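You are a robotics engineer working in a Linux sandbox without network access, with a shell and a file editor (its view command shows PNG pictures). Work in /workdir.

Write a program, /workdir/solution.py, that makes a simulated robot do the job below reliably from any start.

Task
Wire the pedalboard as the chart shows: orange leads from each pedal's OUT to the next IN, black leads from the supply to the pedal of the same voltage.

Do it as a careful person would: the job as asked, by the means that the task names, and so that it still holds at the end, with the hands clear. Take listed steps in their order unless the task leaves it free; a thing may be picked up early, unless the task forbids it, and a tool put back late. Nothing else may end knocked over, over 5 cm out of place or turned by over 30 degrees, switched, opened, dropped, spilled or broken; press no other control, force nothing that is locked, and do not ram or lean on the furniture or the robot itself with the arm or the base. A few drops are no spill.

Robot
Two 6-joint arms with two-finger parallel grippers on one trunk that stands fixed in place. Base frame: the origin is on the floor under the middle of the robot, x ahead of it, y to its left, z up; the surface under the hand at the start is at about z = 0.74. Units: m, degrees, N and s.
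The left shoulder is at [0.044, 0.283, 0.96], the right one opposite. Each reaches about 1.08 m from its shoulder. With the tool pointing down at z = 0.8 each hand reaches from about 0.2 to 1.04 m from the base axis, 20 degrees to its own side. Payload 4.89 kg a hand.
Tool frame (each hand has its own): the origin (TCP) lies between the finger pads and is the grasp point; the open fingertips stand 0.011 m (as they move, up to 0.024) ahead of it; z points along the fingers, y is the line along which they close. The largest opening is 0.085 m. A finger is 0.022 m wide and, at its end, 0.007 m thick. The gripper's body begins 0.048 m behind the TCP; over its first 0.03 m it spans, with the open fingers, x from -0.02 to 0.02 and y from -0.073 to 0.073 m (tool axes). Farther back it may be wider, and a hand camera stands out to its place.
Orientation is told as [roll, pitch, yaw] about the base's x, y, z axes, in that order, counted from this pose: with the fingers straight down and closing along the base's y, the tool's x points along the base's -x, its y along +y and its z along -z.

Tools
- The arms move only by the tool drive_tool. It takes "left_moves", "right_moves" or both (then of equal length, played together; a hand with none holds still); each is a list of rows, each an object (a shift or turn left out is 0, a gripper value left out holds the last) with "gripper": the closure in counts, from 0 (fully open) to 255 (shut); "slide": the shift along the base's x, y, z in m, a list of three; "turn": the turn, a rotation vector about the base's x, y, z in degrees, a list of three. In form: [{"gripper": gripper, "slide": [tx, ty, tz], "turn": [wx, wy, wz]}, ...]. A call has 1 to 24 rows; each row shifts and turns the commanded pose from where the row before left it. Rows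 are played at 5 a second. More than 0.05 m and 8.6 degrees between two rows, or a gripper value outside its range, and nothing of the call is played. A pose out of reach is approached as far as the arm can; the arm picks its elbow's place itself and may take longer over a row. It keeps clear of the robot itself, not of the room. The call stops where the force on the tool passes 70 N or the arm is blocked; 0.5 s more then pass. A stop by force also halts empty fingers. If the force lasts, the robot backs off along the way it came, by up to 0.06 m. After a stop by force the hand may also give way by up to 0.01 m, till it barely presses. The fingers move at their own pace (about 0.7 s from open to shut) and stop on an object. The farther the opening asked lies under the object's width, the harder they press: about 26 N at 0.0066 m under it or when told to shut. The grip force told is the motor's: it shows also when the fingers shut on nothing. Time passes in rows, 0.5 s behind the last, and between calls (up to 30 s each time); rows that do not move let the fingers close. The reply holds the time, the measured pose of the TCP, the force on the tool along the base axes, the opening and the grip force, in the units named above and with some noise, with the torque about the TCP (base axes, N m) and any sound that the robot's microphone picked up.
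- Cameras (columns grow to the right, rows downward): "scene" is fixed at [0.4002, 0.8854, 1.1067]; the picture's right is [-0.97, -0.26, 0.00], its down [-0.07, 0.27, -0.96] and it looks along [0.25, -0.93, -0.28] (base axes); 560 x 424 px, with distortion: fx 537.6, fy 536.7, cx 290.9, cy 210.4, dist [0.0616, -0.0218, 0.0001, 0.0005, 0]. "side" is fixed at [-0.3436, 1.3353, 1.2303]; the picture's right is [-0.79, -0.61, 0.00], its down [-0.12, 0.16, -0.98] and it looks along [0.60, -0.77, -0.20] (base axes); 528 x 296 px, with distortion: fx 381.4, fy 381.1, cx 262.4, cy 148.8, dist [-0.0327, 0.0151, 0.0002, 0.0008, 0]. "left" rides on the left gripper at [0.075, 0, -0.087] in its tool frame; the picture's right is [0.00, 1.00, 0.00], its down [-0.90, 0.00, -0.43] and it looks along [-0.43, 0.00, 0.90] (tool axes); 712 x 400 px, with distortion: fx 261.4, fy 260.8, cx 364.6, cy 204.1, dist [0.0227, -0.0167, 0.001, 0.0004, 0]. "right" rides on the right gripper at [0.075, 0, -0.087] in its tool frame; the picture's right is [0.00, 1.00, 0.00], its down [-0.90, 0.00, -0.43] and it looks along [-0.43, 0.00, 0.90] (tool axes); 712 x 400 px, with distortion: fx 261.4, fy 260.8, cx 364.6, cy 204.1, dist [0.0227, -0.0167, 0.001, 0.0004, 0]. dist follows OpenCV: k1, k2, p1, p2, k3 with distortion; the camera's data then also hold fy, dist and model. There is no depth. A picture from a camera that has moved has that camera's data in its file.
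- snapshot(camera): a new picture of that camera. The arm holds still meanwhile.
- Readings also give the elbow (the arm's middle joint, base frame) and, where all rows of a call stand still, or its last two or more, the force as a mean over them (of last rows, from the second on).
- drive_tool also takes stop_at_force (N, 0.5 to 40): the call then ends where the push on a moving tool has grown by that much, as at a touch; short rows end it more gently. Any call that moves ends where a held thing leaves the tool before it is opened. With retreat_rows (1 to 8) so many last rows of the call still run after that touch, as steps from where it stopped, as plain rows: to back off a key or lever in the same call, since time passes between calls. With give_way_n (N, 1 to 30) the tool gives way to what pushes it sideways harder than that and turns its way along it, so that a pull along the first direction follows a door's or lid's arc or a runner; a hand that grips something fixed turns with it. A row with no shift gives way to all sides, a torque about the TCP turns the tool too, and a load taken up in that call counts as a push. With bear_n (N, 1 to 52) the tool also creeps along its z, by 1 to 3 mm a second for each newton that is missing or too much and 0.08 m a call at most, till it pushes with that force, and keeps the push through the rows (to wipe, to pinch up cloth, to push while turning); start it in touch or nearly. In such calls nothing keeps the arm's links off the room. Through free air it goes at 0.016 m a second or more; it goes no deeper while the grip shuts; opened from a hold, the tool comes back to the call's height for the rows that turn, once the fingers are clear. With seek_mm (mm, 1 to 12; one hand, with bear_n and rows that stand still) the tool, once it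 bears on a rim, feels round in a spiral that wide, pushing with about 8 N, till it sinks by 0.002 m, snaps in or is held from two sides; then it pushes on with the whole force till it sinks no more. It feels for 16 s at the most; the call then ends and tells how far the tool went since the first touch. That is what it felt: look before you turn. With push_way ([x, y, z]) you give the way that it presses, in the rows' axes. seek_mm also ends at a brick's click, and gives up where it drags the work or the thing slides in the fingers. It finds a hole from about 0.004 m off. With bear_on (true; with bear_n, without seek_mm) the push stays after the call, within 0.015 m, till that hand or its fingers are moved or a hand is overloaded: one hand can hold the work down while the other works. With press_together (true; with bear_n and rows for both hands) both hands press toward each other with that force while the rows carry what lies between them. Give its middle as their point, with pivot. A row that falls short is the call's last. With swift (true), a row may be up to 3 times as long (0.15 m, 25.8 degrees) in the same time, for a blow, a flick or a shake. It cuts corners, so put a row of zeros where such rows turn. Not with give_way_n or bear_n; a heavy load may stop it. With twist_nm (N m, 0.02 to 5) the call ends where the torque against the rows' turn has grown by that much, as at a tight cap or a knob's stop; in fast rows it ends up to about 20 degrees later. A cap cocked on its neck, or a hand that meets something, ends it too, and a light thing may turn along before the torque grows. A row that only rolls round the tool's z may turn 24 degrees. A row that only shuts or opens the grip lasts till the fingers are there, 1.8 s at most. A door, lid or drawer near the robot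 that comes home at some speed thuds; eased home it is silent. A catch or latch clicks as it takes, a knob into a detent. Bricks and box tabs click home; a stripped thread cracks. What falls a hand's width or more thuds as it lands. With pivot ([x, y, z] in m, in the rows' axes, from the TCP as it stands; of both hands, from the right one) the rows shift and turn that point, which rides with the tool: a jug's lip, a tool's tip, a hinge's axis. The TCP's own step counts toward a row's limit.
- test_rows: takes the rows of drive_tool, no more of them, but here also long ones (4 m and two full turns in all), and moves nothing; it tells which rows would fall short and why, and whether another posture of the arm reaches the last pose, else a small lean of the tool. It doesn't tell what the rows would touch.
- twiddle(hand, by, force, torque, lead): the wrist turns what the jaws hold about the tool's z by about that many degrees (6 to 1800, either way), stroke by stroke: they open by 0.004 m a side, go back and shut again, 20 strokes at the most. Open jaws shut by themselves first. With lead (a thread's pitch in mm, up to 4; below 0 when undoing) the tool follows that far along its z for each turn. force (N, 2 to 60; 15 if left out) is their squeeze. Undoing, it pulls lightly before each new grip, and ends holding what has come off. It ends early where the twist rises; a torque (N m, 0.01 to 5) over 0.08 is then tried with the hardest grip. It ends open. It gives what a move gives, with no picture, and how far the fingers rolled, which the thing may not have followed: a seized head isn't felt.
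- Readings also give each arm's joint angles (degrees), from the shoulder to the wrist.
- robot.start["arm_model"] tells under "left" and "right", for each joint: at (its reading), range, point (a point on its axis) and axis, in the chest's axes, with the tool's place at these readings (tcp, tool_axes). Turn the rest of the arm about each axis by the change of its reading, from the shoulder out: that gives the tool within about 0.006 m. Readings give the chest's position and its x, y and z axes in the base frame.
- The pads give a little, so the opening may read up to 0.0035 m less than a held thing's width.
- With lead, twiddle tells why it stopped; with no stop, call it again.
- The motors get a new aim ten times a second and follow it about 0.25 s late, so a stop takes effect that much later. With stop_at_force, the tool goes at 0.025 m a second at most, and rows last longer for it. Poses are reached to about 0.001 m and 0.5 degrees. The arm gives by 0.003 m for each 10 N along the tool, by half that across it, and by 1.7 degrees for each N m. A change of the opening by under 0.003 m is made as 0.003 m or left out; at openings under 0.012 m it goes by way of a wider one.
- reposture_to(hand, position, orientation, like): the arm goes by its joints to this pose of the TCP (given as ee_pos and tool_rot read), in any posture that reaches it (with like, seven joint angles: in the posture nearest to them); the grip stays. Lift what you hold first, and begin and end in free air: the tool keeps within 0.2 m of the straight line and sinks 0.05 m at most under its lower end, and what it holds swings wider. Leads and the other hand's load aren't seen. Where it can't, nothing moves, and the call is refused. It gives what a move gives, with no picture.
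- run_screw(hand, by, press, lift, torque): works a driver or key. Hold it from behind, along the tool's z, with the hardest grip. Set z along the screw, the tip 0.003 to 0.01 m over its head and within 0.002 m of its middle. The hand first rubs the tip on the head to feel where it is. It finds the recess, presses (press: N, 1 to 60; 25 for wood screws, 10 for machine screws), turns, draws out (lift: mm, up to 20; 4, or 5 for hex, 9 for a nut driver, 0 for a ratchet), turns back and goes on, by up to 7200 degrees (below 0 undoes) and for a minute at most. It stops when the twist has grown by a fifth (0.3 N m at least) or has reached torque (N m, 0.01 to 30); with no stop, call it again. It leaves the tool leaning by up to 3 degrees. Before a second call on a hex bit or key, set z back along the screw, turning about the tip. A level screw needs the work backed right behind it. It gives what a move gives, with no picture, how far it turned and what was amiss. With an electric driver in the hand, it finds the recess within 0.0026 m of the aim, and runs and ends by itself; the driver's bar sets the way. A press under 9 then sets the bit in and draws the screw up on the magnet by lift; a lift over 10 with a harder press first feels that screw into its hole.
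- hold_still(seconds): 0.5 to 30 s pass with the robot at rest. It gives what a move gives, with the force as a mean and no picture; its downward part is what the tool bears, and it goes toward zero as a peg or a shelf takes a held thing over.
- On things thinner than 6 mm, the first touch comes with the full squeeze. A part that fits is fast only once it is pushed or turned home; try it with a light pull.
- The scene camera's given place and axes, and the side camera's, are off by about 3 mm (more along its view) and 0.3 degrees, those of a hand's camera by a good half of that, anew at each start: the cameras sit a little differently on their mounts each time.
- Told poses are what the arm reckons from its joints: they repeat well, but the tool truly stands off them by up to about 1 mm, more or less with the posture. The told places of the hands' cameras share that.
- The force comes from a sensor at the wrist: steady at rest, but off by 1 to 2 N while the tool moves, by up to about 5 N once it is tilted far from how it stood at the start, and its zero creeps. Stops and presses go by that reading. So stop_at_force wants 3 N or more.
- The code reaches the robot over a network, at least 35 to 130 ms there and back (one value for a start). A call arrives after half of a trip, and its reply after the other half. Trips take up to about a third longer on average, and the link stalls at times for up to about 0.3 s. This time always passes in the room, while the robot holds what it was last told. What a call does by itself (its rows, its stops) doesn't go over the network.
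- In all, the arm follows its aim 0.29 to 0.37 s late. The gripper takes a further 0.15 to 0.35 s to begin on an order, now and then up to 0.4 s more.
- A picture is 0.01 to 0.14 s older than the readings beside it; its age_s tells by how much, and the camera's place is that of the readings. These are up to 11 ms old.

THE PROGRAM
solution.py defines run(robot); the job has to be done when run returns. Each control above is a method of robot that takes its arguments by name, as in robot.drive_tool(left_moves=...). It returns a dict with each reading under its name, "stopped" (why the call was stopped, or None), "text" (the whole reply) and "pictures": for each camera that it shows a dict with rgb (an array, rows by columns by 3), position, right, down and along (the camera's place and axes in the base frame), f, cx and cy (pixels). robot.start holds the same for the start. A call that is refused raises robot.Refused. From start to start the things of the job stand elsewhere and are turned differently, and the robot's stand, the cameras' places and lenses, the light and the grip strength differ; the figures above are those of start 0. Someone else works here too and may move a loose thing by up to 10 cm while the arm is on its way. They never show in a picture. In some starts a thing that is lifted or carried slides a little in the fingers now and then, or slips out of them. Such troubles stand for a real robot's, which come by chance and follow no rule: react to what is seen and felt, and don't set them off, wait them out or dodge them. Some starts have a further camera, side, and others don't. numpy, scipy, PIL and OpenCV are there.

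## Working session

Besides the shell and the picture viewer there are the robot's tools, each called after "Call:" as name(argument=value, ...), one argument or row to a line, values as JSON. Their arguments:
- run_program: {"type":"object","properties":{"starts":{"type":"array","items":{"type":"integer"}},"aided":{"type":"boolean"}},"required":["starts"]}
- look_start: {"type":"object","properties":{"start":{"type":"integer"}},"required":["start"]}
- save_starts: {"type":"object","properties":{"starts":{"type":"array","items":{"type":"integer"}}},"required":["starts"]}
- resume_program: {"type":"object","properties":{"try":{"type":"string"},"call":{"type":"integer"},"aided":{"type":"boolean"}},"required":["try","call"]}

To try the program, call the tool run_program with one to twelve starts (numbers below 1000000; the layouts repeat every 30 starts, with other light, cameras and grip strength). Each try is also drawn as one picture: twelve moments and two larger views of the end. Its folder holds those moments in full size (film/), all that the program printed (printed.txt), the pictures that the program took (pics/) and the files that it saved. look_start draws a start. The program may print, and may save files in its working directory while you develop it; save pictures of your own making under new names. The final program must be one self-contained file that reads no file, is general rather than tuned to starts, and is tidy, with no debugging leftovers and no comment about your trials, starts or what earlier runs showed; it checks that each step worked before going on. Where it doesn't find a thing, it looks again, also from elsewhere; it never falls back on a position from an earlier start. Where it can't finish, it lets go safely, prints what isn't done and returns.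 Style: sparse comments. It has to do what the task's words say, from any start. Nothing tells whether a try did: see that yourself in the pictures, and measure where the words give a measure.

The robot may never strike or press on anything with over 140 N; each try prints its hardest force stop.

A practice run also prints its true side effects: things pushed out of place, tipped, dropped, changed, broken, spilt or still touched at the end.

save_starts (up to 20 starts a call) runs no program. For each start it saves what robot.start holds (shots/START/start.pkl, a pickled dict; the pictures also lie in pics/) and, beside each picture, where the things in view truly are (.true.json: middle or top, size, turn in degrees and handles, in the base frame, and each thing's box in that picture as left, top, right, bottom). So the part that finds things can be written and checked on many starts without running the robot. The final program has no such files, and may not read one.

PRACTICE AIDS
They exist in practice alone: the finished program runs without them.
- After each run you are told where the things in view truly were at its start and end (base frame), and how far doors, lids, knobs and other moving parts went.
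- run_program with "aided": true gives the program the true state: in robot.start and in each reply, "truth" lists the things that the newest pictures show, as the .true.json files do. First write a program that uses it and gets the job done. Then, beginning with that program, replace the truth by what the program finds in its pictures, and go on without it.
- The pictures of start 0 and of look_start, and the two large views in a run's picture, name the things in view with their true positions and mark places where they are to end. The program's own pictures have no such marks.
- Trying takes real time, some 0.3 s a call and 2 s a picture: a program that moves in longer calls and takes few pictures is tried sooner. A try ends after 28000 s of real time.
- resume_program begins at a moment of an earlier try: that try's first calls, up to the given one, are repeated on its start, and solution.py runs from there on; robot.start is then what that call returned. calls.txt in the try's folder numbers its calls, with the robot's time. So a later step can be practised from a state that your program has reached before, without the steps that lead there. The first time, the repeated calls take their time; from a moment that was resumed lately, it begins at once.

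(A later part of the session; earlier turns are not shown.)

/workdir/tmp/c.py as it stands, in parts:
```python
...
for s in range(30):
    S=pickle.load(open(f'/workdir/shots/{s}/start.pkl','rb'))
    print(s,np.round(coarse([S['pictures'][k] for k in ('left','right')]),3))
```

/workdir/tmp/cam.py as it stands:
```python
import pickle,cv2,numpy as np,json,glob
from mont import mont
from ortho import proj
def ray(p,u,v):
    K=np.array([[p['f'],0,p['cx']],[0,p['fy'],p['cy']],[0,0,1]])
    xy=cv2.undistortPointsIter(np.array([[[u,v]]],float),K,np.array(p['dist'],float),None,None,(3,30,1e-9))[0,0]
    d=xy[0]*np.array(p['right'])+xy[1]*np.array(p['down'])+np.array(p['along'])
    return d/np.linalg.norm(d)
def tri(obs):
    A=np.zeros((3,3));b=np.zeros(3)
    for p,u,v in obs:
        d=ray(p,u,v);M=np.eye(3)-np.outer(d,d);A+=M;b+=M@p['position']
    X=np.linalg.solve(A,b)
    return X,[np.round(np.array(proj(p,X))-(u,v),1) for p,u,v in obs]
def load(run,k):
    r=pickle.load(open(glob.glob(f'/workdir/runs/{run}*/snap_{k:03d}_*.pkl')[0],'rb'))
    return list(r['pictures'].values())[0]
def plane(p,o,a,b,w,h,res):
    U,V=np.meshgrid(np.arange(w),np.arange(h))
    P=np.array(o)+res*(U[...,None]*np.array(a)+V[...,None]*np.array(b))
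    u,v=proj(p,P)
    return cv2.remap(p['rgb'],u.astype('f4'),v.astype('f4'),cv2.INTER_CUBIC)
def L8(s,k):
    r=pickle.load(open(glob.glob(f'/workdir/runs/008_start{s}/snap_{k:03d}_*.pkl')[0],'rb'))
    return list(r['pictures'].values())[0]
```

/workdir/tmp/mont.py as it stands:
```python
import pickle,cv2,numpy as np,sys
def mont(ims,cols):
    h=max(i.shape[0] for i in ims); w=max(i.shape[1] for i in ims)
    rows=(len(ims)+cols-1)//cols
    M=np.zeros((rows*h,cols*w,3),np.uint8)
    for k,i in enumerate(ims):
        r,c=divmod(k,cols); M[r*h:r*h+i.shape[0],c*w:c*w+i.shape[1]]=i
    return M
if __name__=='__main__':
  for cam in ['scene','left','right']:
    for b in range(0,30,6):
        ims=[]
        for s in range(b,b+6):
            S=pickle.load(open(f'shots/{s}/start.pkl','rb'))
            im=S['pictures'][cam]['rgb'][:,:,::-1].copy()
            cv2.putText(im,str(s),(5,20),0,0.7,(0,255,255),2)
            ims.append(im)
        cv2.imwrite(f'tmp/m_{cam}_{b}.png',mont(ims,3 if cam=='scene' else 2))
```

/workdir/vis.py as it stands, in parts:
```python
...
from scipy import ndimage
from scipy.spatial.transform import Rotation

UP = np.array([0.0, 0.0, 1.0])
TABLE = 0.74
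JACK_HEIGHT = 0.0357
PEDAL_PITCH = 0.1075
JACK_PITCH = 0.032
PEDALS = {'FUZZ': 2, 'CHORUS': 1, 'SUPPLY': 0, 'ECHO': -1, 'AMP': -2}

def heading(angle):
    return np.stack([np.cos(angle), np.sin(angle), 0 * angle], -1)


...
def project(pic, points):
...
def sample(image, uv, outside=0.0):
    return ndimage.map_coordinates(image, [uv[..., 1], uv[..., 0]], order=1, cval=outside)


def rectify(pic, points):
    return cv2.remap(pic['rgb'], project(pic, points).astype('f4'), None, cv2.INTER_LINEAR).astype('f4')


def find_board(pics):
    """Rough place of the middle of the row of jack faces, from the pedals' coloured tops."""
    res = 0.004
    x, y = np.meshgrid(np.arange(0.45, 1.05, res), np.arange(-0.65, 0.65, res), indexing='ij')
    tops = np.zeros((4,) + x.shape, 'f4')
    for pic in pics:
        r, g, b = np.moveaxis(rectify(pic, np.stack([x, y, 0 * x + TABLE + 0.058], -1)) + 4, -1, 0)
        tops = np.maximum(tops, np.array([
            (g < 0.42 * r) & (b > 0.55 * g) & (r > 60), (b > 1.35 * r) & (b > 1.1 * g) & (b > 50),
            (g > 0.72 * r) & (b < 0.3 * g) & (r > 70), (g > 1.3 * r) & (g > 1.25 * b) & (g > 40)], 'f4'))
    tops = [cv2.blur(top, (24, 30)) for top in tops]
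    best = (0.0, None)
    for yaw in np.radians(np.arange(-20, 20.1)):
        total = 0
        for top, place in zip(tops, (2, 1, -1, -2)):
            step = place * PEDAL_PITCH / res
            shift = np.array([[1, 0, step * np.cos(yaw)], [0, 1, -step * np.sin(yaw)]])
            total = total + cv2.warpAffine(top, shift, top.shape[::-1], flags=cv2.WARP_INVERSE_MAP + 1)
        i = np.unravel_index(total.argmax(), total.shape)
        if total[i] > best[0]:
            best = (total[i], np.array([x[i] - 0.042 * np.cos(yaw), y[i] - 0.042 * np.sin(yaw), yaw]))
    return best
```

View /workdir/tmp/a.png

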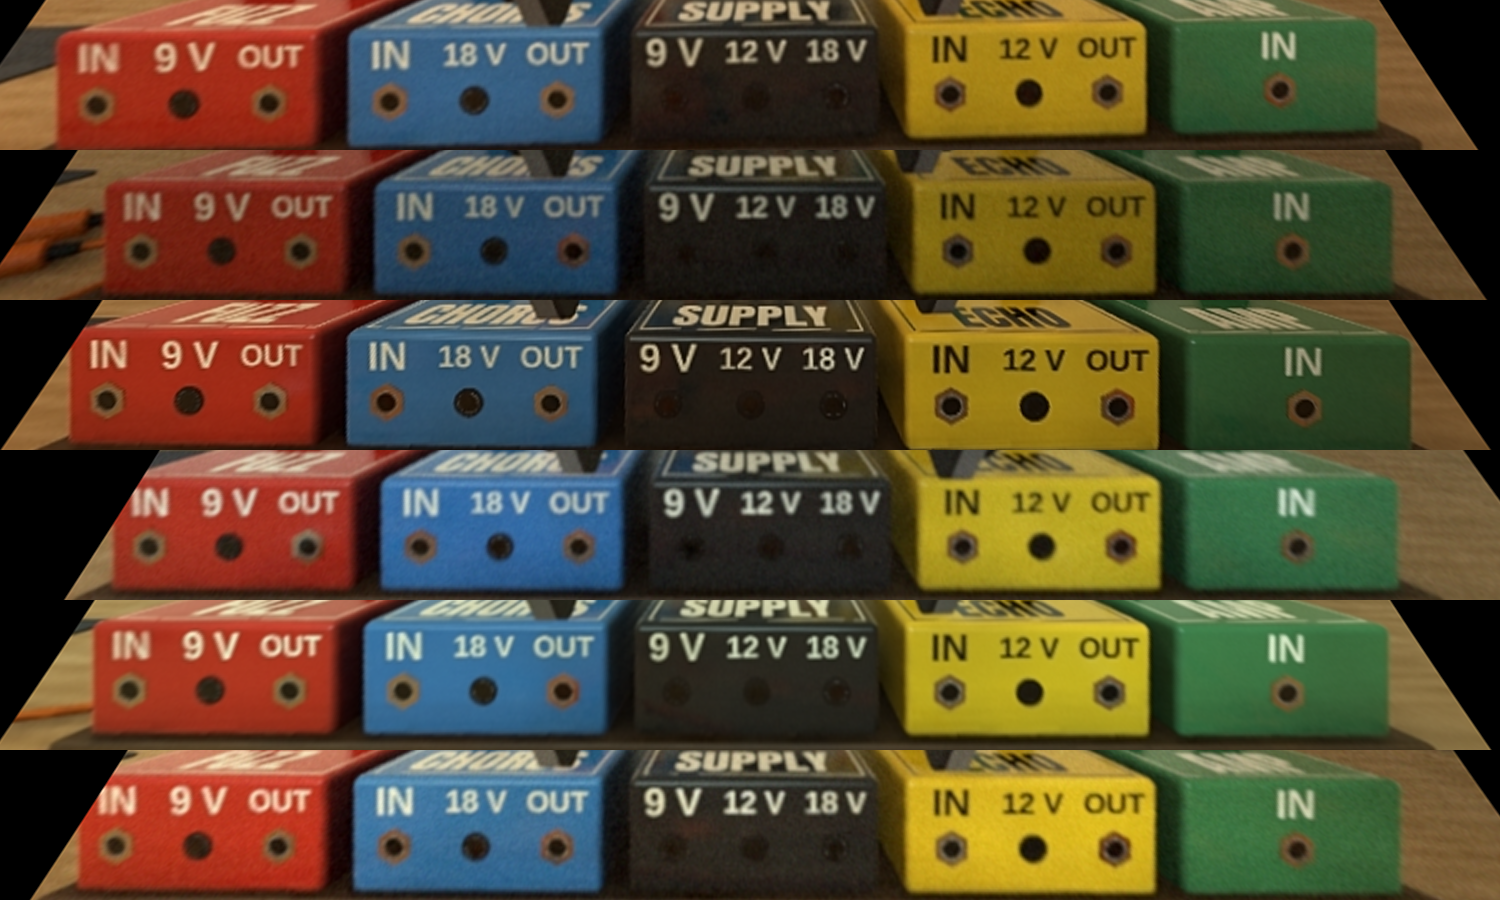

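```bash
cd /workdir; cat >> vis.py <<'E'


def jack_offset(pedal, slot):
    return PEDALS[pedal] * PEDAL_PITCH + slot * JACK_PITCH


VISIBLE_JACKS = [(jack_offset(pedal, slot), slot == 0) for pedal in ('FUZZ', 'CHORUS', 'ECHO')
                 for slot in (1, 0, -1)] + [(jack_offset('AMP', 0), False)]


def jack_contrast(pic, centres, along, is_power):
    """How much darker a jack's mouth is than the ring round it, for any array of places."""
    turn = np.arange(12) * np.pi / 6
    circle = np.cos(turn)[:, None] * along[..., None, :] + np.sin(turn)[:, None] * UP
    value = pic['rgb'].max(-1).astype('f4')
    inner, outer = (0.0042, 0.0068) if is_power else (0.0022, 0.0046)
    dark, ring = (sample(value, project(pic, centres[..., None, :] + r * circle), np.nan) for r in (inner, outer))
    contrast = (ring - dark) / (ring.mean(-1, keepdims=True) + 10)
    return np.nan_to_num(contrast.mean(-1) - 0.5 * contrast.std(-1))


def fit_board(pics, pose, spans, rounds=5, jacks=VISIBLE_JACKS):
    """Refines (x, y, yaw) on ever finer grids; also gives the mean contrast of the jacks."""
    spans = np.array(spans)
    for count in [21] + [7] * rounds:
        grid = np.meshgrid(*[np.linspace(-s, s, count if s else 1) for s in spans], indexing='ij')
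        poses = pose + np.stack(grid, -1).reshape(-1, 3)
        along = heading(poses[:, 2] + np.pi / 2)
        middle = np.column_stack([poses[:, :2], np.full(len(poses), TABLE + JACK_HEIGHT)])
        score = sum(jack_contrast(pic, middle + offset * along, along, is_power)
                    for pic in pics for offset, is_power in jacks)
        pose, spans = poses[score.argmax()], spans * 3 / (count - 1)
    return pose, score.max() / len(jacks) / len(pics)
E
cd tmp; cat > v3.py <<'E'
from cam import *
import sys,time
sys.path.insert(0,'..')
from vis import *
from scipy.optimize import least_squares
obs={}
for s in range(12):
    sc,p0=find_board([L8(s,3),L8(s,4)])
    t0=time.time()
    r=[fit_board([L8(s,k)],p0,(0.015,0.015,0.06)) for k in (7,10)]
    print(s,round(sc,2),p0.round(4),[(p.round(4),round(c,2)) for p,c in r],round(time.time()-t0,1))
    O=[]
    for k in (3,4,5,6,7,8,9,10):
        pic=L8(s,k); pose=r[(k+1)%2][0]
        al=heading(np.array(pose[2]+np.pi/2)); mid=np.array([*pose[:2],TABLE+JACK_HEIGHT])
        for j,(off,pw) in enumerate(VISIBLE_JACKS):
            g=np.arange(-4,4.01,0.1)*1e-3
            A,B=np.meshgrid(g,g); C=mid+(off+A[...,None])*al+B[...,None]*UP
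            c=jack_contrast(pic,C,al,pw); i=np.unravel_index(c.argmax(),c.shape)
            uv=project(pic,C[i]); d=np.linalg.norm(C[i]-pic['position'])
            if c[i]>0.25 and min(i)>0 and max(i)<80 and uv[1]<235 and k>4: O.append((k,j,uv,c[i]))
    obs[s]=(r,O)
pickle.dump(obs,open('obs.pkl','wb'))
E
python3 v3.py
```

```text
0 2.74 [ 0.7441  0.0329 -0.0698] [(array([ 0.7371,  0.031 , -0.0492]), np.float32(0.44)), (array([ 0.7278,  0.0257, -0.0648]), np.float32(0.25))] 1.7
1 2.02 [ 0.648  -0.1405 -0.0349] [(array([ 0.6339, -0.1522, -0.06  ]), np.float32(0.23)), (array([ 0.6389, -0.1475, -0.0325]), np.float32(0.36))] 1.8
2 2.72 [ 0.652  -0.0645 -0.0349] [(array([ 0.6408, -0.0651, -0.0471]), np.float32(0.36)), (array([ 0.6428, -0.0651, -0.0428]), np.float32(0.43))] 1.8
3 2.54 [ 0.684  -0.0035  0.0349] [(array([ 0.6729, -0.0169,  0.0103]), np.float32(0.26)), (array([ 0.6738, -0.0153,  0.0072]), np.float32(0.29))] 1.8
4 2.75 [ 0.696  -0.0245 -0.0349] [(array([ 0.6922, -0.0266, -0.0394]), np.float32(0.5)), (array([ 0.6859, -0.0336, -0.0613]), np.float32(0.25))] 1.8
5 2.85 [ 0.688  -0.0467  0.0175] [(array([ 0.6804, -0.0482,  0.0116]), np.float32(0.46)), (array([ 0.6819, -0.0506,  0.0118]), np.float32(0.48))] 1.7
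6 2.63 [ 0.732  -0.0453 -0.0175] [(array([ 0.7322, -0.0493, -0.0371]), np.float32(0.29)), (array([ 0.7236, -0.0512, -0.0508]), np.float32(0.25))] 1.8
7 2.81 [ 0.64   -0.0027  0.0175] [(array([ 0.6279, -0.0059,  0.0139]), np.float32(0.42)), (array([ 0.6279, -0.0053,  0.0075]), np.float32(0.34))] 1.8
8 2.86 [ 0.704   0.0307 -0.0175] [(array([ 0.6974,  0.0252, -0.0148]), np.float32(0.48)), (array([ 0.6883,  0.0201, -0.0413]), np.float32(0.25))] 1.8
9 2.76 [ 0.696  -0.1115  0.0349] [(array([ 0.6891, -0.1196,  0.0223]), np.float32(0.48)), (array([ 0.6904, -0.1183,  0.0267]), np.float32(0.35))] 1.7
10 2.79 [ 0.648   0.0035 -0.0349] [(array([ 0.6401,  0.0031, -0.0358]), np.float32(0.39)), (array([ 0.6351, -0.0012, -0.0373]), np.float32(0.3))] 1.8
11 2.5 [0.78   0.0293 0.0175] [(array([0.7809, 0.0249, 0.0411]), np.float32(0.34)), (array([0.7817, 0.0231, 0.0345]), np.float32(0.38))] 1.8
```

```bash
cd /workdir; python3 - <<'E'
s=open('vis.py').read()
s=s[:s.index('def jack_contrast')]
s+='''def disc(diameter):
    return cv2.getStructuringElement(cv2.MORPH_ELLIPSE, (diameter, diameter))


def on_face(pose, offset, height=JACK_HEIGHT):
    """Points of the plane of the jacks, for one pose (x, y, yaw) or an array of them."""
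    x, y, yaw = pose
    return np.stack(np.broadcast_arrays(x - offset * np.sin(yaw), y + offset * np.cos(yaw), TABLE + height), -1)


def dark_spots(pic, pose):
    """Pixels of the round dark spots on the pedals' faces."""
    res = 0.0004
    offset, height = np.meshgrid(np.arange(-0.3, 0.3, res), np.arange(0.01, 0.062, res))
    value = rectify(pic, on_face(pose, offset, height)).max(-1) + 8
    ground = cv2.morphologyEx(cv2.GaussianBlur(value, (0, 0), 1.5), cv2.MORPH_CLOSE, disc(37))
    dark = cv2.GaussianBlur(1 - value / ground, (0, 0), 6)
    rows, cols = np.nonzero((dark == cv2.dilate(dark, disc(21))) & (dark > 0.25))
    return project(pic, on_face(pose, offset[rows, cols], height[rows, cols]))
'''
open('vis.py','w').write(s)
E
cd tmp; cat > v3.py <<'E'
from cam import *
import sys,time
sys.path.insert(0,'..')
from vis import *
from scipy.optimize import least_squares
from scipy.spatial import cKDTree
offs=np.array([o for o,_ in VISIBLE_JACKS])
def match(pic,pose):
    sp=dark_spots(pic,pose); tree=cKDTree(sp)
    g=np.stack(np.meshgrid(np.arange(-.024,.0241,.002),np.arange(-.016,.0161,.002),np.arange(-.07,.0701,.007)),0).reshape(3,-1)+pose[:,None]
    d,_=tree.query(project(pic,on_face(g[:,:,None],offs)))
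    p=g[:,(np.minimum(d,6)**2).sum(1).argmin()]
    sp=dark_spots(pic,p); tree=cKDTree(sp)
    d,i=tree.query(project(pic,on_face(p,offs)))
    return p,[(j,sp[i[j]]) for j in range(10) if d[j]<5]
obs={}
for s in range(12):
    sc,p0=find_board([L8(s,3),L8(s,4)])
    O=[];P=[]
    for k in (5,6,7,8,9,10):
        p,m=match(L8(s,k),p0); O+=[(k,j,uv) for j,uv in m]; P.append((k,len(m)))
        if k==7: pp=p
    print(s,pp.round(4),P)
    obs[s]=(pp,O)
pickle.dump(obs,open('obs.pkl','wb'))
E
python3 v3.py; cat > v4.py <<'E'
from cam import *
import sys
sys.path.insert(0,'..')
from vis import *
from scipy.optimize import least_squares
obs=pickle.load(open('obs.pkl','rb'))
ped=np.array([2,2,2,1,1,1,-1,-1,-1,-2]); sl=np.array([1,0,-1]*3+[0])
np.set_printoptions(suppress=True,linewidth=200)
RES=[]
for s in range(12):
    pp,O=obs[s]; pics={k:L8(s,k) for k in range(5,11)}
    def cam(k,c):
        p=dict(pics[k]); A=np.array([p['right'],p['down'],p['along']])
        p['position']=np.array(p['position'])+c[:3]@A
        p['right'],p['down'],p['along']=Rotation.from_rotvec(c[3:]).as_matrix()@A
        return p
    def f(q):
        r=[];C={k:cam(k,q[6:12] if k%2 else q[12:18]) for k in pics}
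        for k,j,uv in O: r+=list((project(C[k],on_face(q[:3],ped[j]*q[4]+sl[j]*q[5],q[3]))-uv)/0.3)
        return np.r_[r,q[6:]/np.tile([.0015]*3+[.003]*3,2)]
    o=least_squares(f,np.r_[pp,JACK_HEIGHT,.1075,.032,np.zeros(12)],loss='soft_l1',x_scale=1e-3)
    q=o.x; print(s,q[:3].round(4),(q[3:6]*1e3).round(2),(q[6:]*1e3).round(1),round(np.sqrt(np.mean(o.fun[:-12]**2))*.3,2))
    RES+=[(j,*(o.fun[2*n:2*n+2]*.3)) for n,(k,j,uv) in enumerate(O)]
RES=np.array(RES)
for j in range(10): print(j,RES[RES[:,0]==j,1:].mean(0).round(2),RES[RES[:,0]==j,1:].std(0).round(2))
E
python3 v4.py
```

```text
0 [ 0.7381  0.0309 -0.0488] [(5, 9), (6, 6), (7, 9), (8, 6), (9, 8), (10, 9)]
1 [ 0.632  -0.1525 -0.0699] [(5, 6), (6, 6), (7, 6), (8, 8), (9, 8), (10, 9)]
2 [ 0.642  -0.0645 -0.0419] [(5, 9), (6, 6), (7, 9), (8, 6), (9, 8), (10, 9)]
3 [ 6.72e-01 -1.55e-02 -1.00e-04] [(5, 9), (6, 6), (7, 6), (8, 8), (9, 8), (10, 6)]
4 [ 0.692  -0.0265 -0.0419] [(5, 9), (6, 6), (7, 9), (8, 6), (9, 9), (10, 7)]
5 [ 0.68   -0.0487  0.0105] [(5, 9), (6, 6), (7, 9), (8, 10), (9, 8), (10, 9)]
6 [ 0.736  -0.0473 -0.0315] [(5, 9), (6, 6), (7, 9), (8, 2), (9, 8), (10, 8)]
7 [ 0.628  -0.0067  0.0245] [(5, 9), (6, 6), (7, 10), (8, 7), (9, 8), (10, 9)]
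8 [ 0.698   0.0247 -0.0105] [(5, 9), (6, 6), (7, 9), (8, 6), (9, 8), (10, 9)]
9 [ 0.69   -0.1195  0.0279] [(5, 9), (6, 6), (7, 9), (8, 8), (9, 8), (10, 9)]
10 [ 0.64    0.0015 -0.0279] [(5, 9), (6, 6), (7, 10), (8, 5), (9, 9), (10, 9)]
11 [0.782  0.0253 0.0385] [(5, 9), (6, 6), (7, 9), (8, 6), (9, 7), (10, 9)]
0 [ 0.7359  0.0311 -0.0433] [ 36.06 105.96  30.99] [-0.2 -0.   0.2  1.1 -1.6  2.1  1.3  1.2 -0.6  1.4  4.2 -3.8] 0.5
1 [ 0.639  -0.1462 -0.0288] [ 35.   105.97  31.02] [ 0.1  0.3 -4.8  0.9 -2.3  3.9  0.7 -0.7  0.6  4.6  0.8  1.8] 0.54
2 [ 0.6427 -0.0644 -0.0395] [ 35.02 106.09  31.11] [ 0.2  0.6  1.6  2.5  0.4  3.3  0.3 -0.2  1.3 -1.4 -1.2 -1.2] 0.7
3 [ 0.68   -0.0106  0.0308] [ 35.29 105.79  31.  ] [ 1.   0.5 -1.1  4.6  2.5 -1.9 -0.3 -0.7 -1.3  6.8  1.7 -1.7] 0.22
4 [ 0.6886 -0.0278 -0.0406] [ 37.79 105.81  31.12] [ -0.4  -0.1  -1.7   3.    4.    0.2  -1.2   1.6   1.4  -0.6 -20.1   2.3] 1.69
5 [ 0.6797 -0.0487  0.0172] [ 36.03 106.01  31.03] [-0.5  0.2  0.6  1.7  0.5  2.9  2.2 -0.  -1.  -0.6  2.1  3. ] 0.47
6 [ 0.7298 -0.0478 -0.0247] [ 36.17 106.07  31.  ] [-0.5 -1.1 -4.8 -0.5 -0.3 -0.3 -1.5  1.  -3.1 -0.2  1.1 -1.6] 2.42
7 [ 0.6253 -0.0054  0.0174] [ 37.13 105.92  31.07] [ 0.9 -0.7  1.3 -0.4 -0.2  3.5 -0.6 -0.1 -2.8  5.8 -0.5  6.2] 1.17
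8 [ 0.6956  0.0264 -0.018 ] [ 36.3  105.83  31.  ] [ 2.4 -1.   0.2  3.9  6.3 -2.   1.4  0.9 -0.7  2.7  0.8 -2.2] 0.51
9 [ 0.6884 -0.1177  0.0277] [ 35.84 106.01  31.02] [ 1.6 -0.4  0.9  2.4 -0.5  1.6  0.6 -0.7 -1.6  4.3  3.6  0.9] 0.51
10 [ 0.6341  0.0012 -0.0375] [ 35.85 105.96  31.04] [-0.1 -3.8  0.8  4.7  0.5  2.1  1.7  0.3 -0.5  1.1 -0.5 -1.7] 1.15
11 [0.7803 0.026  0.0402] [ 35.4  105.99  31.  ] [ 0.8  0.5  0.  -0.4  2.7 -0.7  1.7 -0.7 -0.1  2.4 -4.  -0.6] 0.73
0 [-0.13 -0.1 ] [0.8  0.98]
1 [-0.27 -0.1 ] [2.31 0.21]
2 [ 0.1  -0.05] [0.79 0.59]
3 [-0.25  0.05] [0.92 0.18]
4 [-0.09 -0.1 ] [1.67 0.29]
5 [-0.    0.18] [0.23 0.24]
6 [0.15 0.06] [0.22 0.22]
7 [-0.02 -0.08] [0.21 0.21]
8 [0.23 0.16] [1.51 0.87]
9 [-4.46 -0.79] [1.63 0.68]
```

```bash
cd /workdir; python3 - <<'E'
s=open('vis.py').read()
s=s.replace('JACK_HEIGHT = 0.0357','JACK_HEIGHT = 0.036').replace('PEDAL_PITCH = 0.1075','PEDAL_PITCH = 0.106').replace('JACK_PITCH = 0.032','JACK_PITCH = 0.031').replace("'AMP': -2}","'AMP': -1.95}")
open('vis.py','w').write(s)
s=open('tmp/v4.py').read()
s=s.replace("ped[j]*q[4]+sl[j]*q[5]","(ped[j]*q[4]+sl[j]*q[5] if j<9 else q[18])").replace("q[6:]/np","q[6:18]/np").replace(".1075,.032,np.zeros(12)]",".106,.031,np.zeros(12),-.206]")
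open('tmp/v4.py','w').write(s)
E
cd tmp; python3 v3.py; python3 v4.py
```

```text
0 [ 0.7361  0.0309 -0.0418] [(5, 9), (6, 7), (7, 10), (8, 6), (9, 8), (10, 10)]
1 [ 0.634  -0.1505 -0.0559] [(5, 6), (6, 7), (7, 6), (8, 8), (9, 8), (10, 10)]
2 [ 0.64   -0.0645 -0.0419] [(5, 9), (6, 7), (7, 10), (8, 6), (9, 8), (10, 10)]
3 [ 0.68   -0.0115  0.0349] [(5, 9), (6, 7), (7, 10), (8, 9), (9, 8), (10, 10)]
4 [ 0.69   -0.0265 -0.0349] [(5, 9), (6, 7), (7, 10), (8, 6), (9, 9), (10, 9)]
5 [ 0.678  -0.0487  0.0175] [(5, 9), (6, 7), (7, 10), (8, 10), (9, 8), (10, 10)]
6 [ 0.734 -0.048 -0.021] [(5, 9), (6, 7), (7, 10), (8, 5), (9, 8), (10, 10)]
7 [ 0.626 -0.006  0.014] [(5, 9), (6, 7), (7, 10), (8, 7), (9, 8), (10, 10)]
8 [ 0.696   0.0247 -0.0105] [(5, 9), (6, 7), (7, 10), (8, 7), (9, 8), (10, 10)]
9 [ 0.688  -0.1195  0.0279] [(5, 9), (6, 7), (7, 10), (8, 8), (9, 8), (10, 10)]
10 [ 0.636   0.0015 -0.0349] [(5, 9), (6, 7), (7, 10), (8, 5), (9, 9), (10, 10)]
11 [0.78   0.0253 0.0455] [(5, 9), (6, 7), (7, 10), (8, 6), (9, 7), (10, 10)]
0 [ 0.7359  0.0309 -0.0428] [ 36.33 105.98  31.  ] [  -0.5    0.1   -0.1    1.8   -2.1    1.9    1.1    1.4   -0.9    1.9    4.6   -3.  -206. ] 0.18
1 [ 0.6391 -0.1462 -0.0297] [ 35.1  105.98  31.02] [   0.1    0.6   -4.7    0.6   -2.2    3.9    0.6   -0.5    0.8    4.6    0.6    1.4 -205.9] 0.17
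2 [ 0.6425 -0.0644 -0.0395] [ 35.22 106.16  31.06] [   0.2    0.7    1.2    2.1    0.5    3.4    0.1   -0.2    1.1   -0.9   -1.7   -1.2 -206.4] 0.5
3 [ 0.6797 -0.0105  0.03  ] [ 35.19 105.97  31.04] [   1.8    0.4   -1.3    4.1    4.1   -2.3   -0.3   -0.8   -1.6    6.5    1.5   -1.6 -206.1] 0.2
4 [ 0.6921 -0.027  -0.0331] [ 35.85 106.08  31.06] [  -0.1    0.     1.5    1.5    0.2    3.1    1.6    0.4   -2.8    3.7    0.     3.6 -206.1] 1.15
5 [ 0.6799 -0.0489  0.0176] [ 36.56 106.02  31.06] [  -0.6    0.6    0.4    2.1    0.7    3.2    2.1    0.4   -1.2   -0.     2.3    3.9 -206.3] 0.2
6 [ 0.7316 -0.0464 -0.0227] [ 35.78 105.97  31.03] [   0.5   -0.5   -3.2   -1.4   -1.5    0.8   -0.8    0.1   -0.9    7.1   -2.1    0.1 -206. ] 1.93
7 [ 0.6254 -0.0054  0.0174] [ 37.4  106.01  31.07] [   1.    -0.3    1.    -1.    -0.3    3.6   -0.5    0.1   -3.     6.5   -0.4    6.6 -206.2] 0.79
8 [ 0.6958  0.026  -0.018 ] [ 37.04 105.83  30.97] [   2.    -0.4    0.1    4.4    6.2   -1.9    0.6    1.8   -0.7    2.2   -0.3   -2.2 -205.6] 0.69
9 [ 0.6884 -0.1175  0.027 ] [ 36.17 106.02  31.02] [   2.    -0.2    0.8    2.8   -0.2    1.1    0.8   -0.4   -1.7    4.1    3.5    0.3 -206. ] 0.2
10 [ 0.634   0.0015 -0.0378] [ 36.61 106.    31.06] [   0.3   -2.8    0.3    3.5    1.2    2.3    1.9    0.9   -1.     1.4   -0.6   -1.9 -206.2] 0.68
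11 [0.7803 0.0259 0.0403] [ 35.66 105.94  31.04] [   0.5    0.2    0.     2.     2.1   -1.2    1.5   -0.4   -0.1    2.    -4.3   -0.4 -206.3] 0.57
0 [-0.05 -0.15] [1.15 1.04]
1 [-0.23 -0.11] [2.59 0.15]
2 [ 0.27 -0.09] [1.36 0.6 ]
3 [-0.18  0.03] [0.86 0.17]
4 [ 0.08 -0.07] [0.2  0.19]
5 [-0.02  0.22] [0.2  0.25]
6 [0.08 0.05] [0.21 0.18]
7 [-0.03 -0.11] [0.18 0.19]
8 [0.07 0.13] [0.54 0.4 ]
9 [-0.01  0.06] [0.14 0.19]
```

```bash
cd /workdir/tmp; cat > v5.py <<'E'
from cam import *
import sys
sys.path.insert(0,'..')
from vis import *
ims=[]
for s in (0,1,3,4):
  for h,ks in (('left',(1,3,5)),('right',(2,4,6))):
    S=pickle.load(open(f'../runs/008_start{s}/snap_{ks[0]:03d}_{h}.pkl','rb'))
    P=[L8(s,k) for k in ks]
    w=np.max([p['rgb'][...,0].astype(float)-p['rgb'][...,2] for p in P],0)
    im=np.hstack([w[225:300,235:295],w[225:300,435:495]])
    ims.append(cv2.cvtColor(cv2.resize(np.clip(im*2,0,255).astype('u1'),None,fx=3,fy=3,interpolation=0),cv2.COLOR_GRAY2BGR))
    a=P[0]['rgb'][...,::-1]
    ims.append(cv2.resize(np.hstack([a[225:300,235:295],a[225:300,435:495]]),None,fx=3,fy=3,interpolation=0))
    print(s,h,P[0]['f'],P[0]['cx'],P[0]['cy'],P[0]['rgb'].shape)
for k in (11,12): ims.append(cv2.resize(L8(0,k)['rgb'][...,::-1],(360,202)))
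cv2.imwrite('a.png',mont(ims,4))
E
python3 v5.py
```

```text
0 left 261.4 364.6 204.1 (400, 712, 3)
0 right 261.4 364.6 204.1 (400, 712, 3)
1 left 261.4 364.6 204.1 (400, 712, 3)
1 right 261.4 364.6 204.1 (400, 712, 3)
3 left 261.4 364.6 204.1 (400, 712, 3)
3 right 261.4 364.6 204.1 (400, 712, 3)
4 left 261.4 364.6 204.1 (400, 712, 3)
4 right 261.4 364.6 204.1 (400, 712, 3)
```

View /workdir/tmp/a.png

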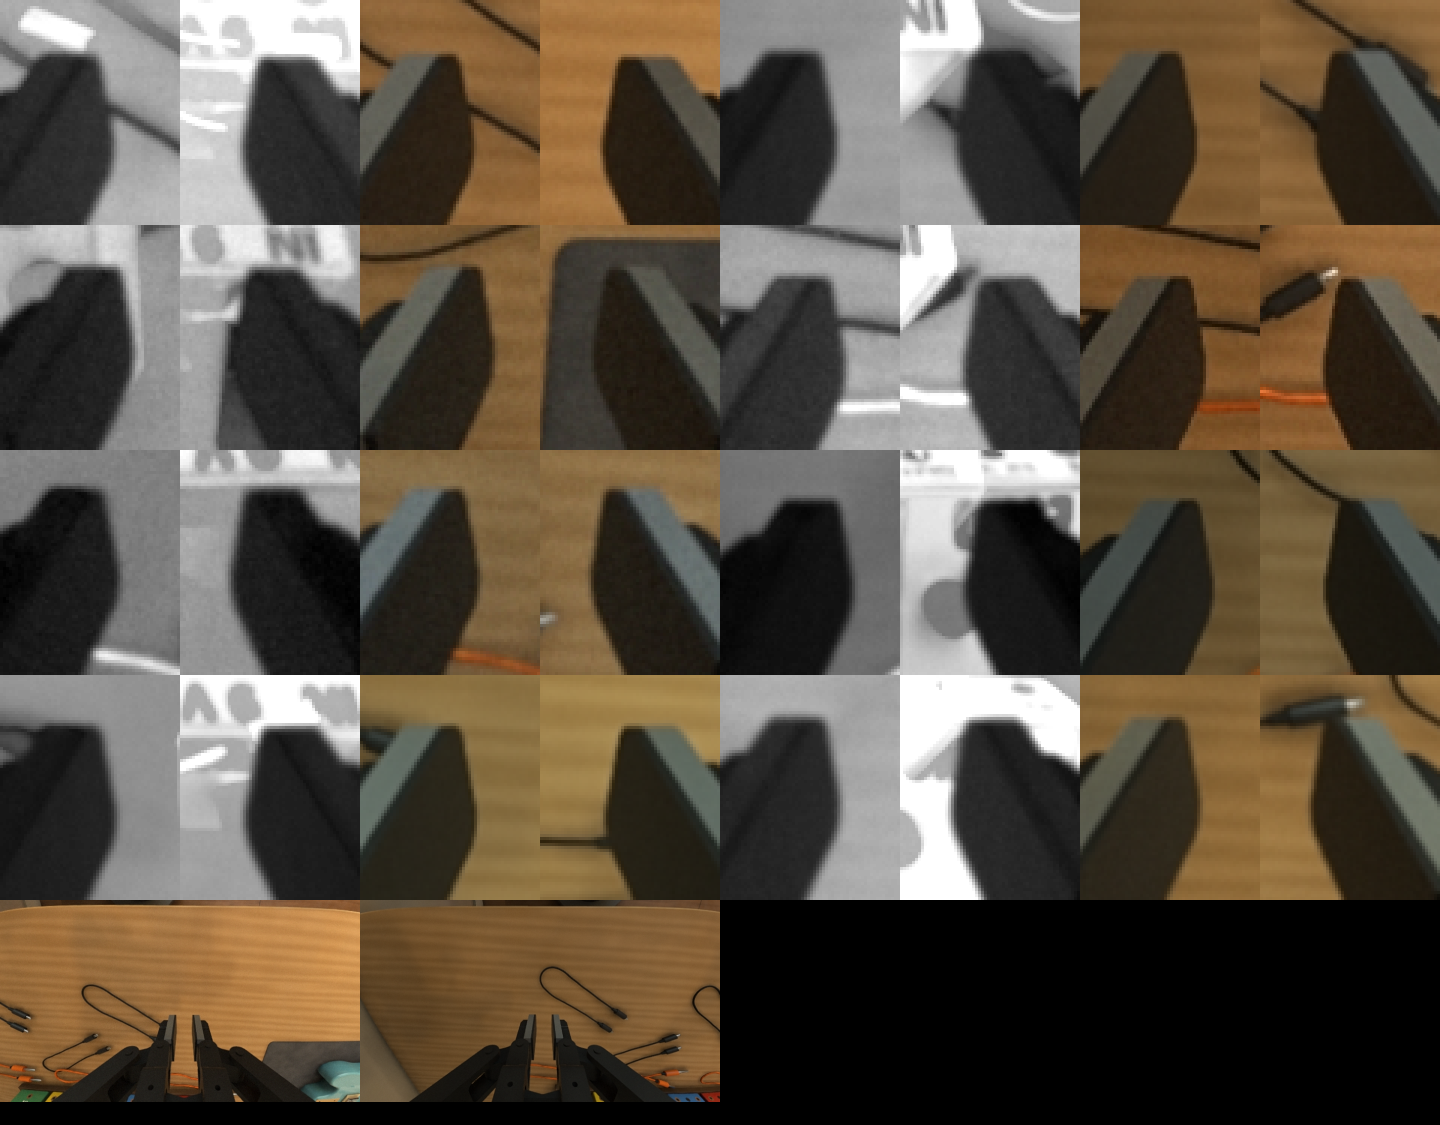

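```bash
cd /workdir; python3 - <<'E'
import pickle
print({(lambda p:(p['f'],p['cx'],p['cy'],tuple(p['dist']),p['rgb'].shape))(pickle.load(open(f'shots/{s}/start.pkl','rb'))['pictures'][h]) for s in range(30) for h in ('left','right')})
s=open('vis.py').read()
s=s.replace("PEDALS = {'FUZZ': 2, 'CHORUS': 1, 'SUPPLY': 0, 'ECHO': -1, 'AMP': -1.95}","PEDALS = {'FUZZ': 0.212, 'CHORUS': 0.106, 'SUPPLY': 0.0, 'ECHO': -0.106, 'AMP': -0.206}")
s=s.replace("PEDAL_PITCH = 0.106\n","").replace("for top, place in zip(tops, (2, 1, -1, -2)):\n            step = place * PEDAL_PITCH / res","for top, pedal in zip(tops, ('FUZZ', 'CHORUS', 'ECHO', 'AMP')):\n            step = PEDALS[pedal] / res")
s=s.replace("PEDALS[pedal] * PEDAL_PITCH + slot","PEDALS[pedal] + slot")
s=s.replace('''VISIBLE_JACKS = [(jack_offset(pedal, slot), slot == 0) for pedal in ('FUZZ', 'CHORUS', 'ECHO')
                 for slot in (1, 0, -1)] + [(jack_offset('AMP', 0), False)]''','''PLAIN_JACKS = np.array([jack_offset(pedal, slot) for pedal in ('FUZZ', 'CHORUS', 'ECHO') for slot in (1, 0, -1)]
                       + [jack_offset('AMP', 0)])''')
s=s.replace("from scipy.spatial.transform","from scipy.optimize import least_squares\nfrom scipy.spatial import cKDTree\nfrom scipy.spatial.transform")
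s=s.replace("0.042 * np","0.05 * np")
s+='''

def fit_board(pics, rough):
    """Pose of the board from the jacks in pictures of its faces, and how many jacks agree with it."""
    steps = np.meshgrid(np.linspace(-0.024, 0.024, 25), np.linspace(-0.016, 0.016, 17), np.linspace(-0.07, 0.07, 21))
    poses = np.reshape(steps, (3, -1)) + rough[:, None]

    def misses(trees, pose):
        return np.concatenate([tree.query(project(pic, on_face(pose, PLAIN_JACKS)))[0]
                               for pic, tree in zip(pics, trees)], -1)

    trees = [cKDTree(np.vstack([dark_spots(pic, rough), [1e3, 1e3]])) for pic in pics]
    pose = poses[:, (np.minimum(misses(trees, poses[:, :, None]), 6) ** 2).sum(1).argmin()]
    trees = [cKDTree(np.vstack([dark_spots(pic, pose), [1e3, 1e3]])) for pic in pics]
    for limit in (5, 2.5):
        near = misses(trees, pose) < limit
        if near.sum() >= 4:
            pose = least_squares(lambda p: misses(trees, p)[near], pose, loss='soft_l1', x_scale=1e-3).x
    return pose, int((misses(trees, pose) < 2).sum())


def edge_place(profile):
    slope = ndimage.gaussian_filter1d(profile, 1.0, order=1)
    i = slope[1:-1].argmax() + 1
    a, b, c = slope[i - 1:i + 2]
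    return i + 0.5 * (a - c) / min(a - 2 * b + c, -1e-6)


def finger_marks(pic):
    """Inner edges and ends of the wide open fingers, in focal lengths; nan where no bare wood lies behind."""
    x, y = np.meshgrid(np.arange(-15, 16) / 260, np.arange(-15, 16) / 260)

    def patch(u, v, side):
        rays = (side * (u - x))[..., None] * pic['right'] + (v + y)[..., None] * pic['down'] + pic['along']
        rgb = rectify(pic, pic['position'] + rays)
        return rgb[..., 0] - rgb[..., 2], rgb[..., 0]

    marks = []
    for side in (-1, 1):
        warm, red = (a[7:24].mean(0) for a in patch(0.351, 0.275, side))
        i = edge_place(warm)
        inner = 0.351 - (i - 15) / 260
        bare = warm[-4:].min() > 0.4 * red[-4:].max()
        warm, red = (a[::-1, 10:21].mean(1) for a in patch(inner + 0.052, 0.15, side))
        end = 0.15 - (edge_place(warm) - 15) / 260
        marks += [side * inner if bare else np.nan, end if warm[-4:].min() > 0.4 * red[-4:].max() else np.nan]
    return marks
'''
open('vis.py','w').write(s)
E
cd tmp; cat > v6.py <<'E'
from cam import *
import sys
sys.path.insert(0,'..')
from vis import *
np.set_printoptions(suppress=True,linewidth=200)
def A(p): return {k:(np.array(v) if isinstance(v,list) else v) for k,v in p.items()}
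M=[]
for s in range(12):
  for h,ks in (('left',(1,3,5,7,9)),('right',(2,4,6,8,10))):
    m=np.array([finger_marks(A(L8(s,k))) for k in ks])*260
    md=np.nanmedian(m,0); M.append(md)
    print(s,h,md.round(1),np.nanstd(m,0).round(1),np.isfinite(m).sum(0), (m[0]-md).round(1))
print(np.nanmean(M,0))
E
python3 v6.py 2>/dev/null
```

```text
{(261.4, 364.6, 204.1, (np.float64(0.0227), np.float64(-0.0167), np.float64(0.001), np.float64(0.0004), np.float64(0.0)), (400, 712, 3))}
0 left [-91.7  36.   90.1  39.2] [0.1 2.2 3.7 0.2] [2 4 4 4] [-0.1  2.1  0.1 -0.1]
0 right [-90.9  37.5  88.2  29.4] [0.3 0.1 0.1 4.7] [3 4 2 4] [ 0.  -0.   0.1  1.8]
1 left [-85.9  34.   85.7  35.4] [0.3 0.9 2.2 0.7] [2 3 2 2] [0.3 nan nan nan]
1 right [-88.   37.6  90.5  38.3] [0.1 0.1 0.3 0.8] [3 3 2 3] [-0.  -0.1  0.3 -0.5]
2 left [-89.7  35.7  91.8  36.3] [0.1 0.1 0.5 0.1] [2 4 4 4] [ 0.1 -0.1  0.1 -0. ]
2 right [-91.5  39.1  88.8  38.4] [0.1 0.1 0.1 1.9] [4 4 3 4] [-0.  -0.1 -0.1  0.3]
3 left [-90.7  33.4  87.3  33. ] [0.  0.2 0.  0.2] [1 3 3 3] [ 0.  -0.4 -0.1 -0.1]
3 right [-85.6  36.8  90.7  36.9] [0.  0.3 5.9 0.2] [3 4 3 4] [ 0.  -0.   0.5 -0.4]
4 left [-91.1  37.2  91.   37.3] [0.  0.1 2.9 0.2] [1 3 4 4] [ 0.  -0.2 -0.3 -0. ]
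4 right [-90.3  34.3  86.9  34.8] [0.  0.2 0.1 3.3] [3 4 3 4] [ 0.  -0.   0.  -7.4]
5 left [-88.3  38.2  92.1  38.5] [1.3 6.1 0.1 0.2] [2 3 4 4] [-1.3  0.   0.1  0. ]
5 right [-91.5  38.9  88.4  39.2] [2.6 0.6 1.4 0.2] [4 4 3 4] [-0.  -0.1  0.3 -0. ]
6 left [-85.4  37.7  89.1  37.7] [1.2 0.1 1.7 0.1] [3 4 4 4] [-1.8 -0.1 -0.  -0.2]
6 right [-88.3  36.1  90.3  36. ] [0.8 0.1 0.6 2.7] [4 4 3 4] [-0.  -0.   0.   0.1]
7 left [-91.8  42.   90.2  41.6] [0.8 0.  0.  7.1] [2 3 4 4] [-0.8  0.  -0.  -0. ]
7 right [-86.3  36.4  93.1  36.8] [0.1 0.2 0.2 2. ] [4 4 3 4] [-0.2 -0.3  0.  -0. ]
8 left [-90.5  39.5  90.   39.2] [0.  0.4 2.6 0.1] [2 2 4 4] [ 0.   nan -0.  -0.1]
8 right [-89.2  37.5  88.4  36.8] [0.1 0.1 0.1 3.6] [4 4 2 4] [ 0.  -0.3  0.1  0. ]
9 left [-90.2  37.7  90.3  38. ] [5.2 4.6 0.  0.1] [3 4 2 4] [-0.8  0.1  0.   0. ]
9 right [-88.2  37.6  88.6  37.3] [0.1 0.1 0.1 2.6] [3 3 2 4] [ 0.  -0.1  0.1  0. ]
10 left [-87.1  42.8  92.   42.8] [0.1 1.  2.4 0.3] [2 3 4 4] [ 0.1 -0.4  0.1 -0.2]
10 right [-90.9  38.2  88.2  36.1] [0.1 0.2 0.2 2.2] [4 4 3 4] [-0.1 -0.3  0.   1.9]
11 left [-86.3  37.7  92.   38. ] [0.4 3.8 0.2 2. ] [2 3 3 4] [-0.4  0.   0.4 -0.1]
11 right [-92.1  38.   88.3  37.9] [3.5 5.4 0.2 2.7] [4 4 3 4] [-0.  0.  0.  0.]
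[-89.22533988  37.49715086  89.66115248  37.28054535]
```

```bash
cd /workdir; cat >> vis.py <<'E'


def mount_error(marks):
    """Where a hand camera sits against its told place, along its right, down and view axes."""
    left, left_end, right, right_end = marks
    depth = 0.0852 / (right - left)
    forward = 0.1233 - depth
    return np.array([-depth * (left + right) / 2, 0.01663 - (0.115 - forward) * (left_end + right_end) / 2, forward])


def ramp(x, low, high):
    return np.clip((x - low) / (high - low), 0, 1)


def box_corners(pose, offsets, fronts, heights):
    return np.array([on_face(pose, o, h) - f * heading(pose[2])
                     for o, f, h in itertools.product(offsets, fronts, heights)])


def wood_features(rgb, valid):
    """Orange, black and metal, each from 0 to 1, judged against the surrounding table top."""
    r, g, b = np.moveaxis(cv2.GaussianBlur(rgb, (0, 0), 0.6) + 3, -1, 0)
    wood = valid & (r > 1.7 * b) & (g > 0.55 * r)
    if wood.sum() < 500:
        return np.zeros((3,) + valid.shape, 'f4')
    green, blue = np.median((g / r)[wood]), np.median((b / r)[wood])
    ground = cv2.morphologyEx(cv2.blur(np.where(valid, r, 0), (3, 3)), cv2.MORPH_CLOSE, np.ones((33, 33), 'u1'))
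    level = r / np.maximum(ground, 1)
    orange = ramp(1 - g / r / green, 0.08, 0.33) * ramp(level, 0.35, 0.55)
    black = ramp(1 - level, 0.3, 0.65)
    metal = ramp(b / r / blue, 1.25, 1.9) * ramp(level, 0.25, 0.45)
    return np.array([orange, black, metal]) * valid


class TableView:
    """The table top as seen from straight above, 1 mm a cell, pieced together from hand-camera pictures."""
    RES = 0.001

    def __init__(self, pics, low, high, hidden):
        self.low = np.array(low[:2])
        x, y = np.meshgrid(np.arange(low[0], high[0], self.RES), np.arange(low[1], high[1], self.RES), indexing='ij')
        points = np.stack([x, y, 0 * x + TABLE + 0.006], -1)
        self.maps = np.zeros((3,) + x.shape, 'f4')
        self.rgb = np.zeros(x.shape + (3,), 'f4')
        nearest = np.full(x.shape, np.inf)
        for pic in pics:
            clear = np.zeros(pic['rgb'].shape[:2], 'u1')
            clear[2:int(pic['cy'] + 0.065 * pic['fy']), 2:-2] = 1
            uv = project(pic, points).astype('f4')
            valid = cv2.remap(clear, uv, None, cv2.INTER_NEAREST)
            eye = pic['position']
            for corners in hidden:
                shadow = eye + (corners - eye) * ((eye[2] - TABLE - 0.006) / (eye[2] - corners[:, 2:]))
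                cells = np.round((shadow[:, 1::-1] - self.low[::-1]) / self.RES).astype('i4')
                cv2.fillConvexPoly(valid, cv2.convexHull(cells), 0)
            distance = np.where(valid, np.linalg.norm(points - eye, axis=-1), np.inf)
            better = distance < nearest
            rgb = cv2.remap(pic['rgb'], uv, None, cv2.INTER_LINEAR).astype('f4')
            self.maps[:, better] = wood_features(rgb, valid > 0)[:, better]
            self.rgb[better] = rgb[better]
            nearest = np.minimum(nearest, distance)
        self.seen = np.isfinite(nearest)

    def at(self, image, points, outside=0.0):
        cells = (points[..., :2] - self.low) / self.RES
        return ndimage.map_coordinates(image, [cells[..., 0], cells[..., 1]], order=1, cval=outside)
E
cd tmp; cat > ds.py <<'E'
from cam import *
import sys,time,json,glob
sys.path.insert(0,'..')
from vis import *
np.set_printoptions(suppress=True,linewidth=200)
def A(p,t=None):
    p={k:(np.array(v) if isinstance(v,list) else v) for k,v in p.items()}
    if t is not None: p['position']=p['position']+t@np.array([p['right'],p['down'],p['along']])
    return p
def data(s):
    P={}
    for ks in ((1,3,5,7,9,11),(2,4,6,8,10,12)):
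        m=np.array([finger_marks(A(L8(s,k))) for k in ks[:5]])
        t=mount_error(np.nanmedian(m,0))
        for k in ks: P[k]=A(L8(s,k),t)
    sc,r=find_board([P[3],P[4]])
    return P,r
def truth(s):
    T={}
    for f in glob.glob(f'../shots/{s}/pics/*.true.json'):
        for t in json.load(open(f))['things']:
            if 'plug' in t['name']: T[(t['name'],)+tuple(t['centre'])]=t
    return list(T.values())
if __name__=='__main__':
    D={}
    for s in range(12):
        P,r=data(s)
        a,b=fit_board([P[5],P[7]],r),fit_board([P[6],P[10]],r)
        print(s,a[0].round(4),a[1],b[0].round(4),b[1],(r-a[0]).round(3))
        D[s]=(P,(a[0]+b[0])/2)
    pickle.dump(D,open('D.pkl','wb'))
E
python3 ds.py 2>/dev/null; cat > v7.py <<'E'
from ds import *
D=pickle.load(open('D.pkl','rb')); ims=[]
for s in map(int,sys.argv[1:]):
    P,pose=D[s]; t0=time.time()
    V=TableView([P[k] for k in (1,2,3,4)],(pose[0]-0.42,-0.5),(pose[0]+0.06,0.56),[box_corners(pose,(-0.258,0.27),(0.009,-0.14),(0,0.016)),box_corners(pose,(-0.25,0.262),(0.002,-0.14),(0,0.08))])
    print(time.time()-t0)
    ims+=[V.rgb[::-1,::-1,::-1].astype('u1'),(np.moveaxis(V.maps,0,-1)[::-1,::-1,::-1]*255).astype('u1')]
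cv2.imwrite('a.png',cv2.resize(mont(ims,2),None,fx=.8,fy=.8,interpolation=cv2.INTER_AREA))
E
python3 v7.py 1 3 6
```

```text
0 [ 0.7368  0.0312 -0.0451] 19 [ 0.7362  0.0314 -0.0378] 17 [-0.001  0.002 -0.025]
1 [ 0.638  -0.1467 -0.0321] 19 [ 0.6371 -0.1474 -0.0306] 17 [ 0.002  0.002 -0.003]
2 [ 0.6418 -0.0648 -0.042 ] 17 [ 0.6416 -0.0646 -0.0397] 17 [0.002 0.004 0.007]
3 [ 0.6802 -0.0105  0.035 ] 19 [ 0.6783 -0.0112  0.0306] 17 [-0.     0.003 -0.   ]
4 [ 0.692  -0.0266 -0.0363] 19 [ 0.6928 -0.0276 -0.0361] 16 [0.    0.002 0.001]
5 [ 0.679  -0.049   0.0155] 19 [ 0.6799 -0.0497  0.0136] 16 [0.001 0.002 0.002]
6 [ 0.7312 -0.0482 -0.0242] 19 [ 0.7307 -0.0468 -0.0255] 14 [-0.003 -0.002  0.024]
7 [ 0.6251 -0.0058  0.0134] 19 [ 0.6271 -0.0062  0.0099] 17 [ 0.007  0.004 -0.013]
8 [ 0.6961  0.0254 -0.0112] 19 [ 0.694   0.0252 -0.0165] 17 [-0.     0.005 -0.006]
9 [ 0.6879 -0.1194  0.0255] 19 [ 0.6876 -0.1174  0.0279] 17 [0.    0.008 0.009]
10 [ 0.6335  0.0004 -0.0403] 18 [ 0.6338 -0.0002 -0.037 ] 17 [0.002 0.003 0.005]
11 [0.779  0.0243 0.0437] 19 [0.7805 0.024  0.0371] 17 [-0.007  0.001 -0.026]
0.28972482681274414
0.2603445053100586
0.24770092964172363
```

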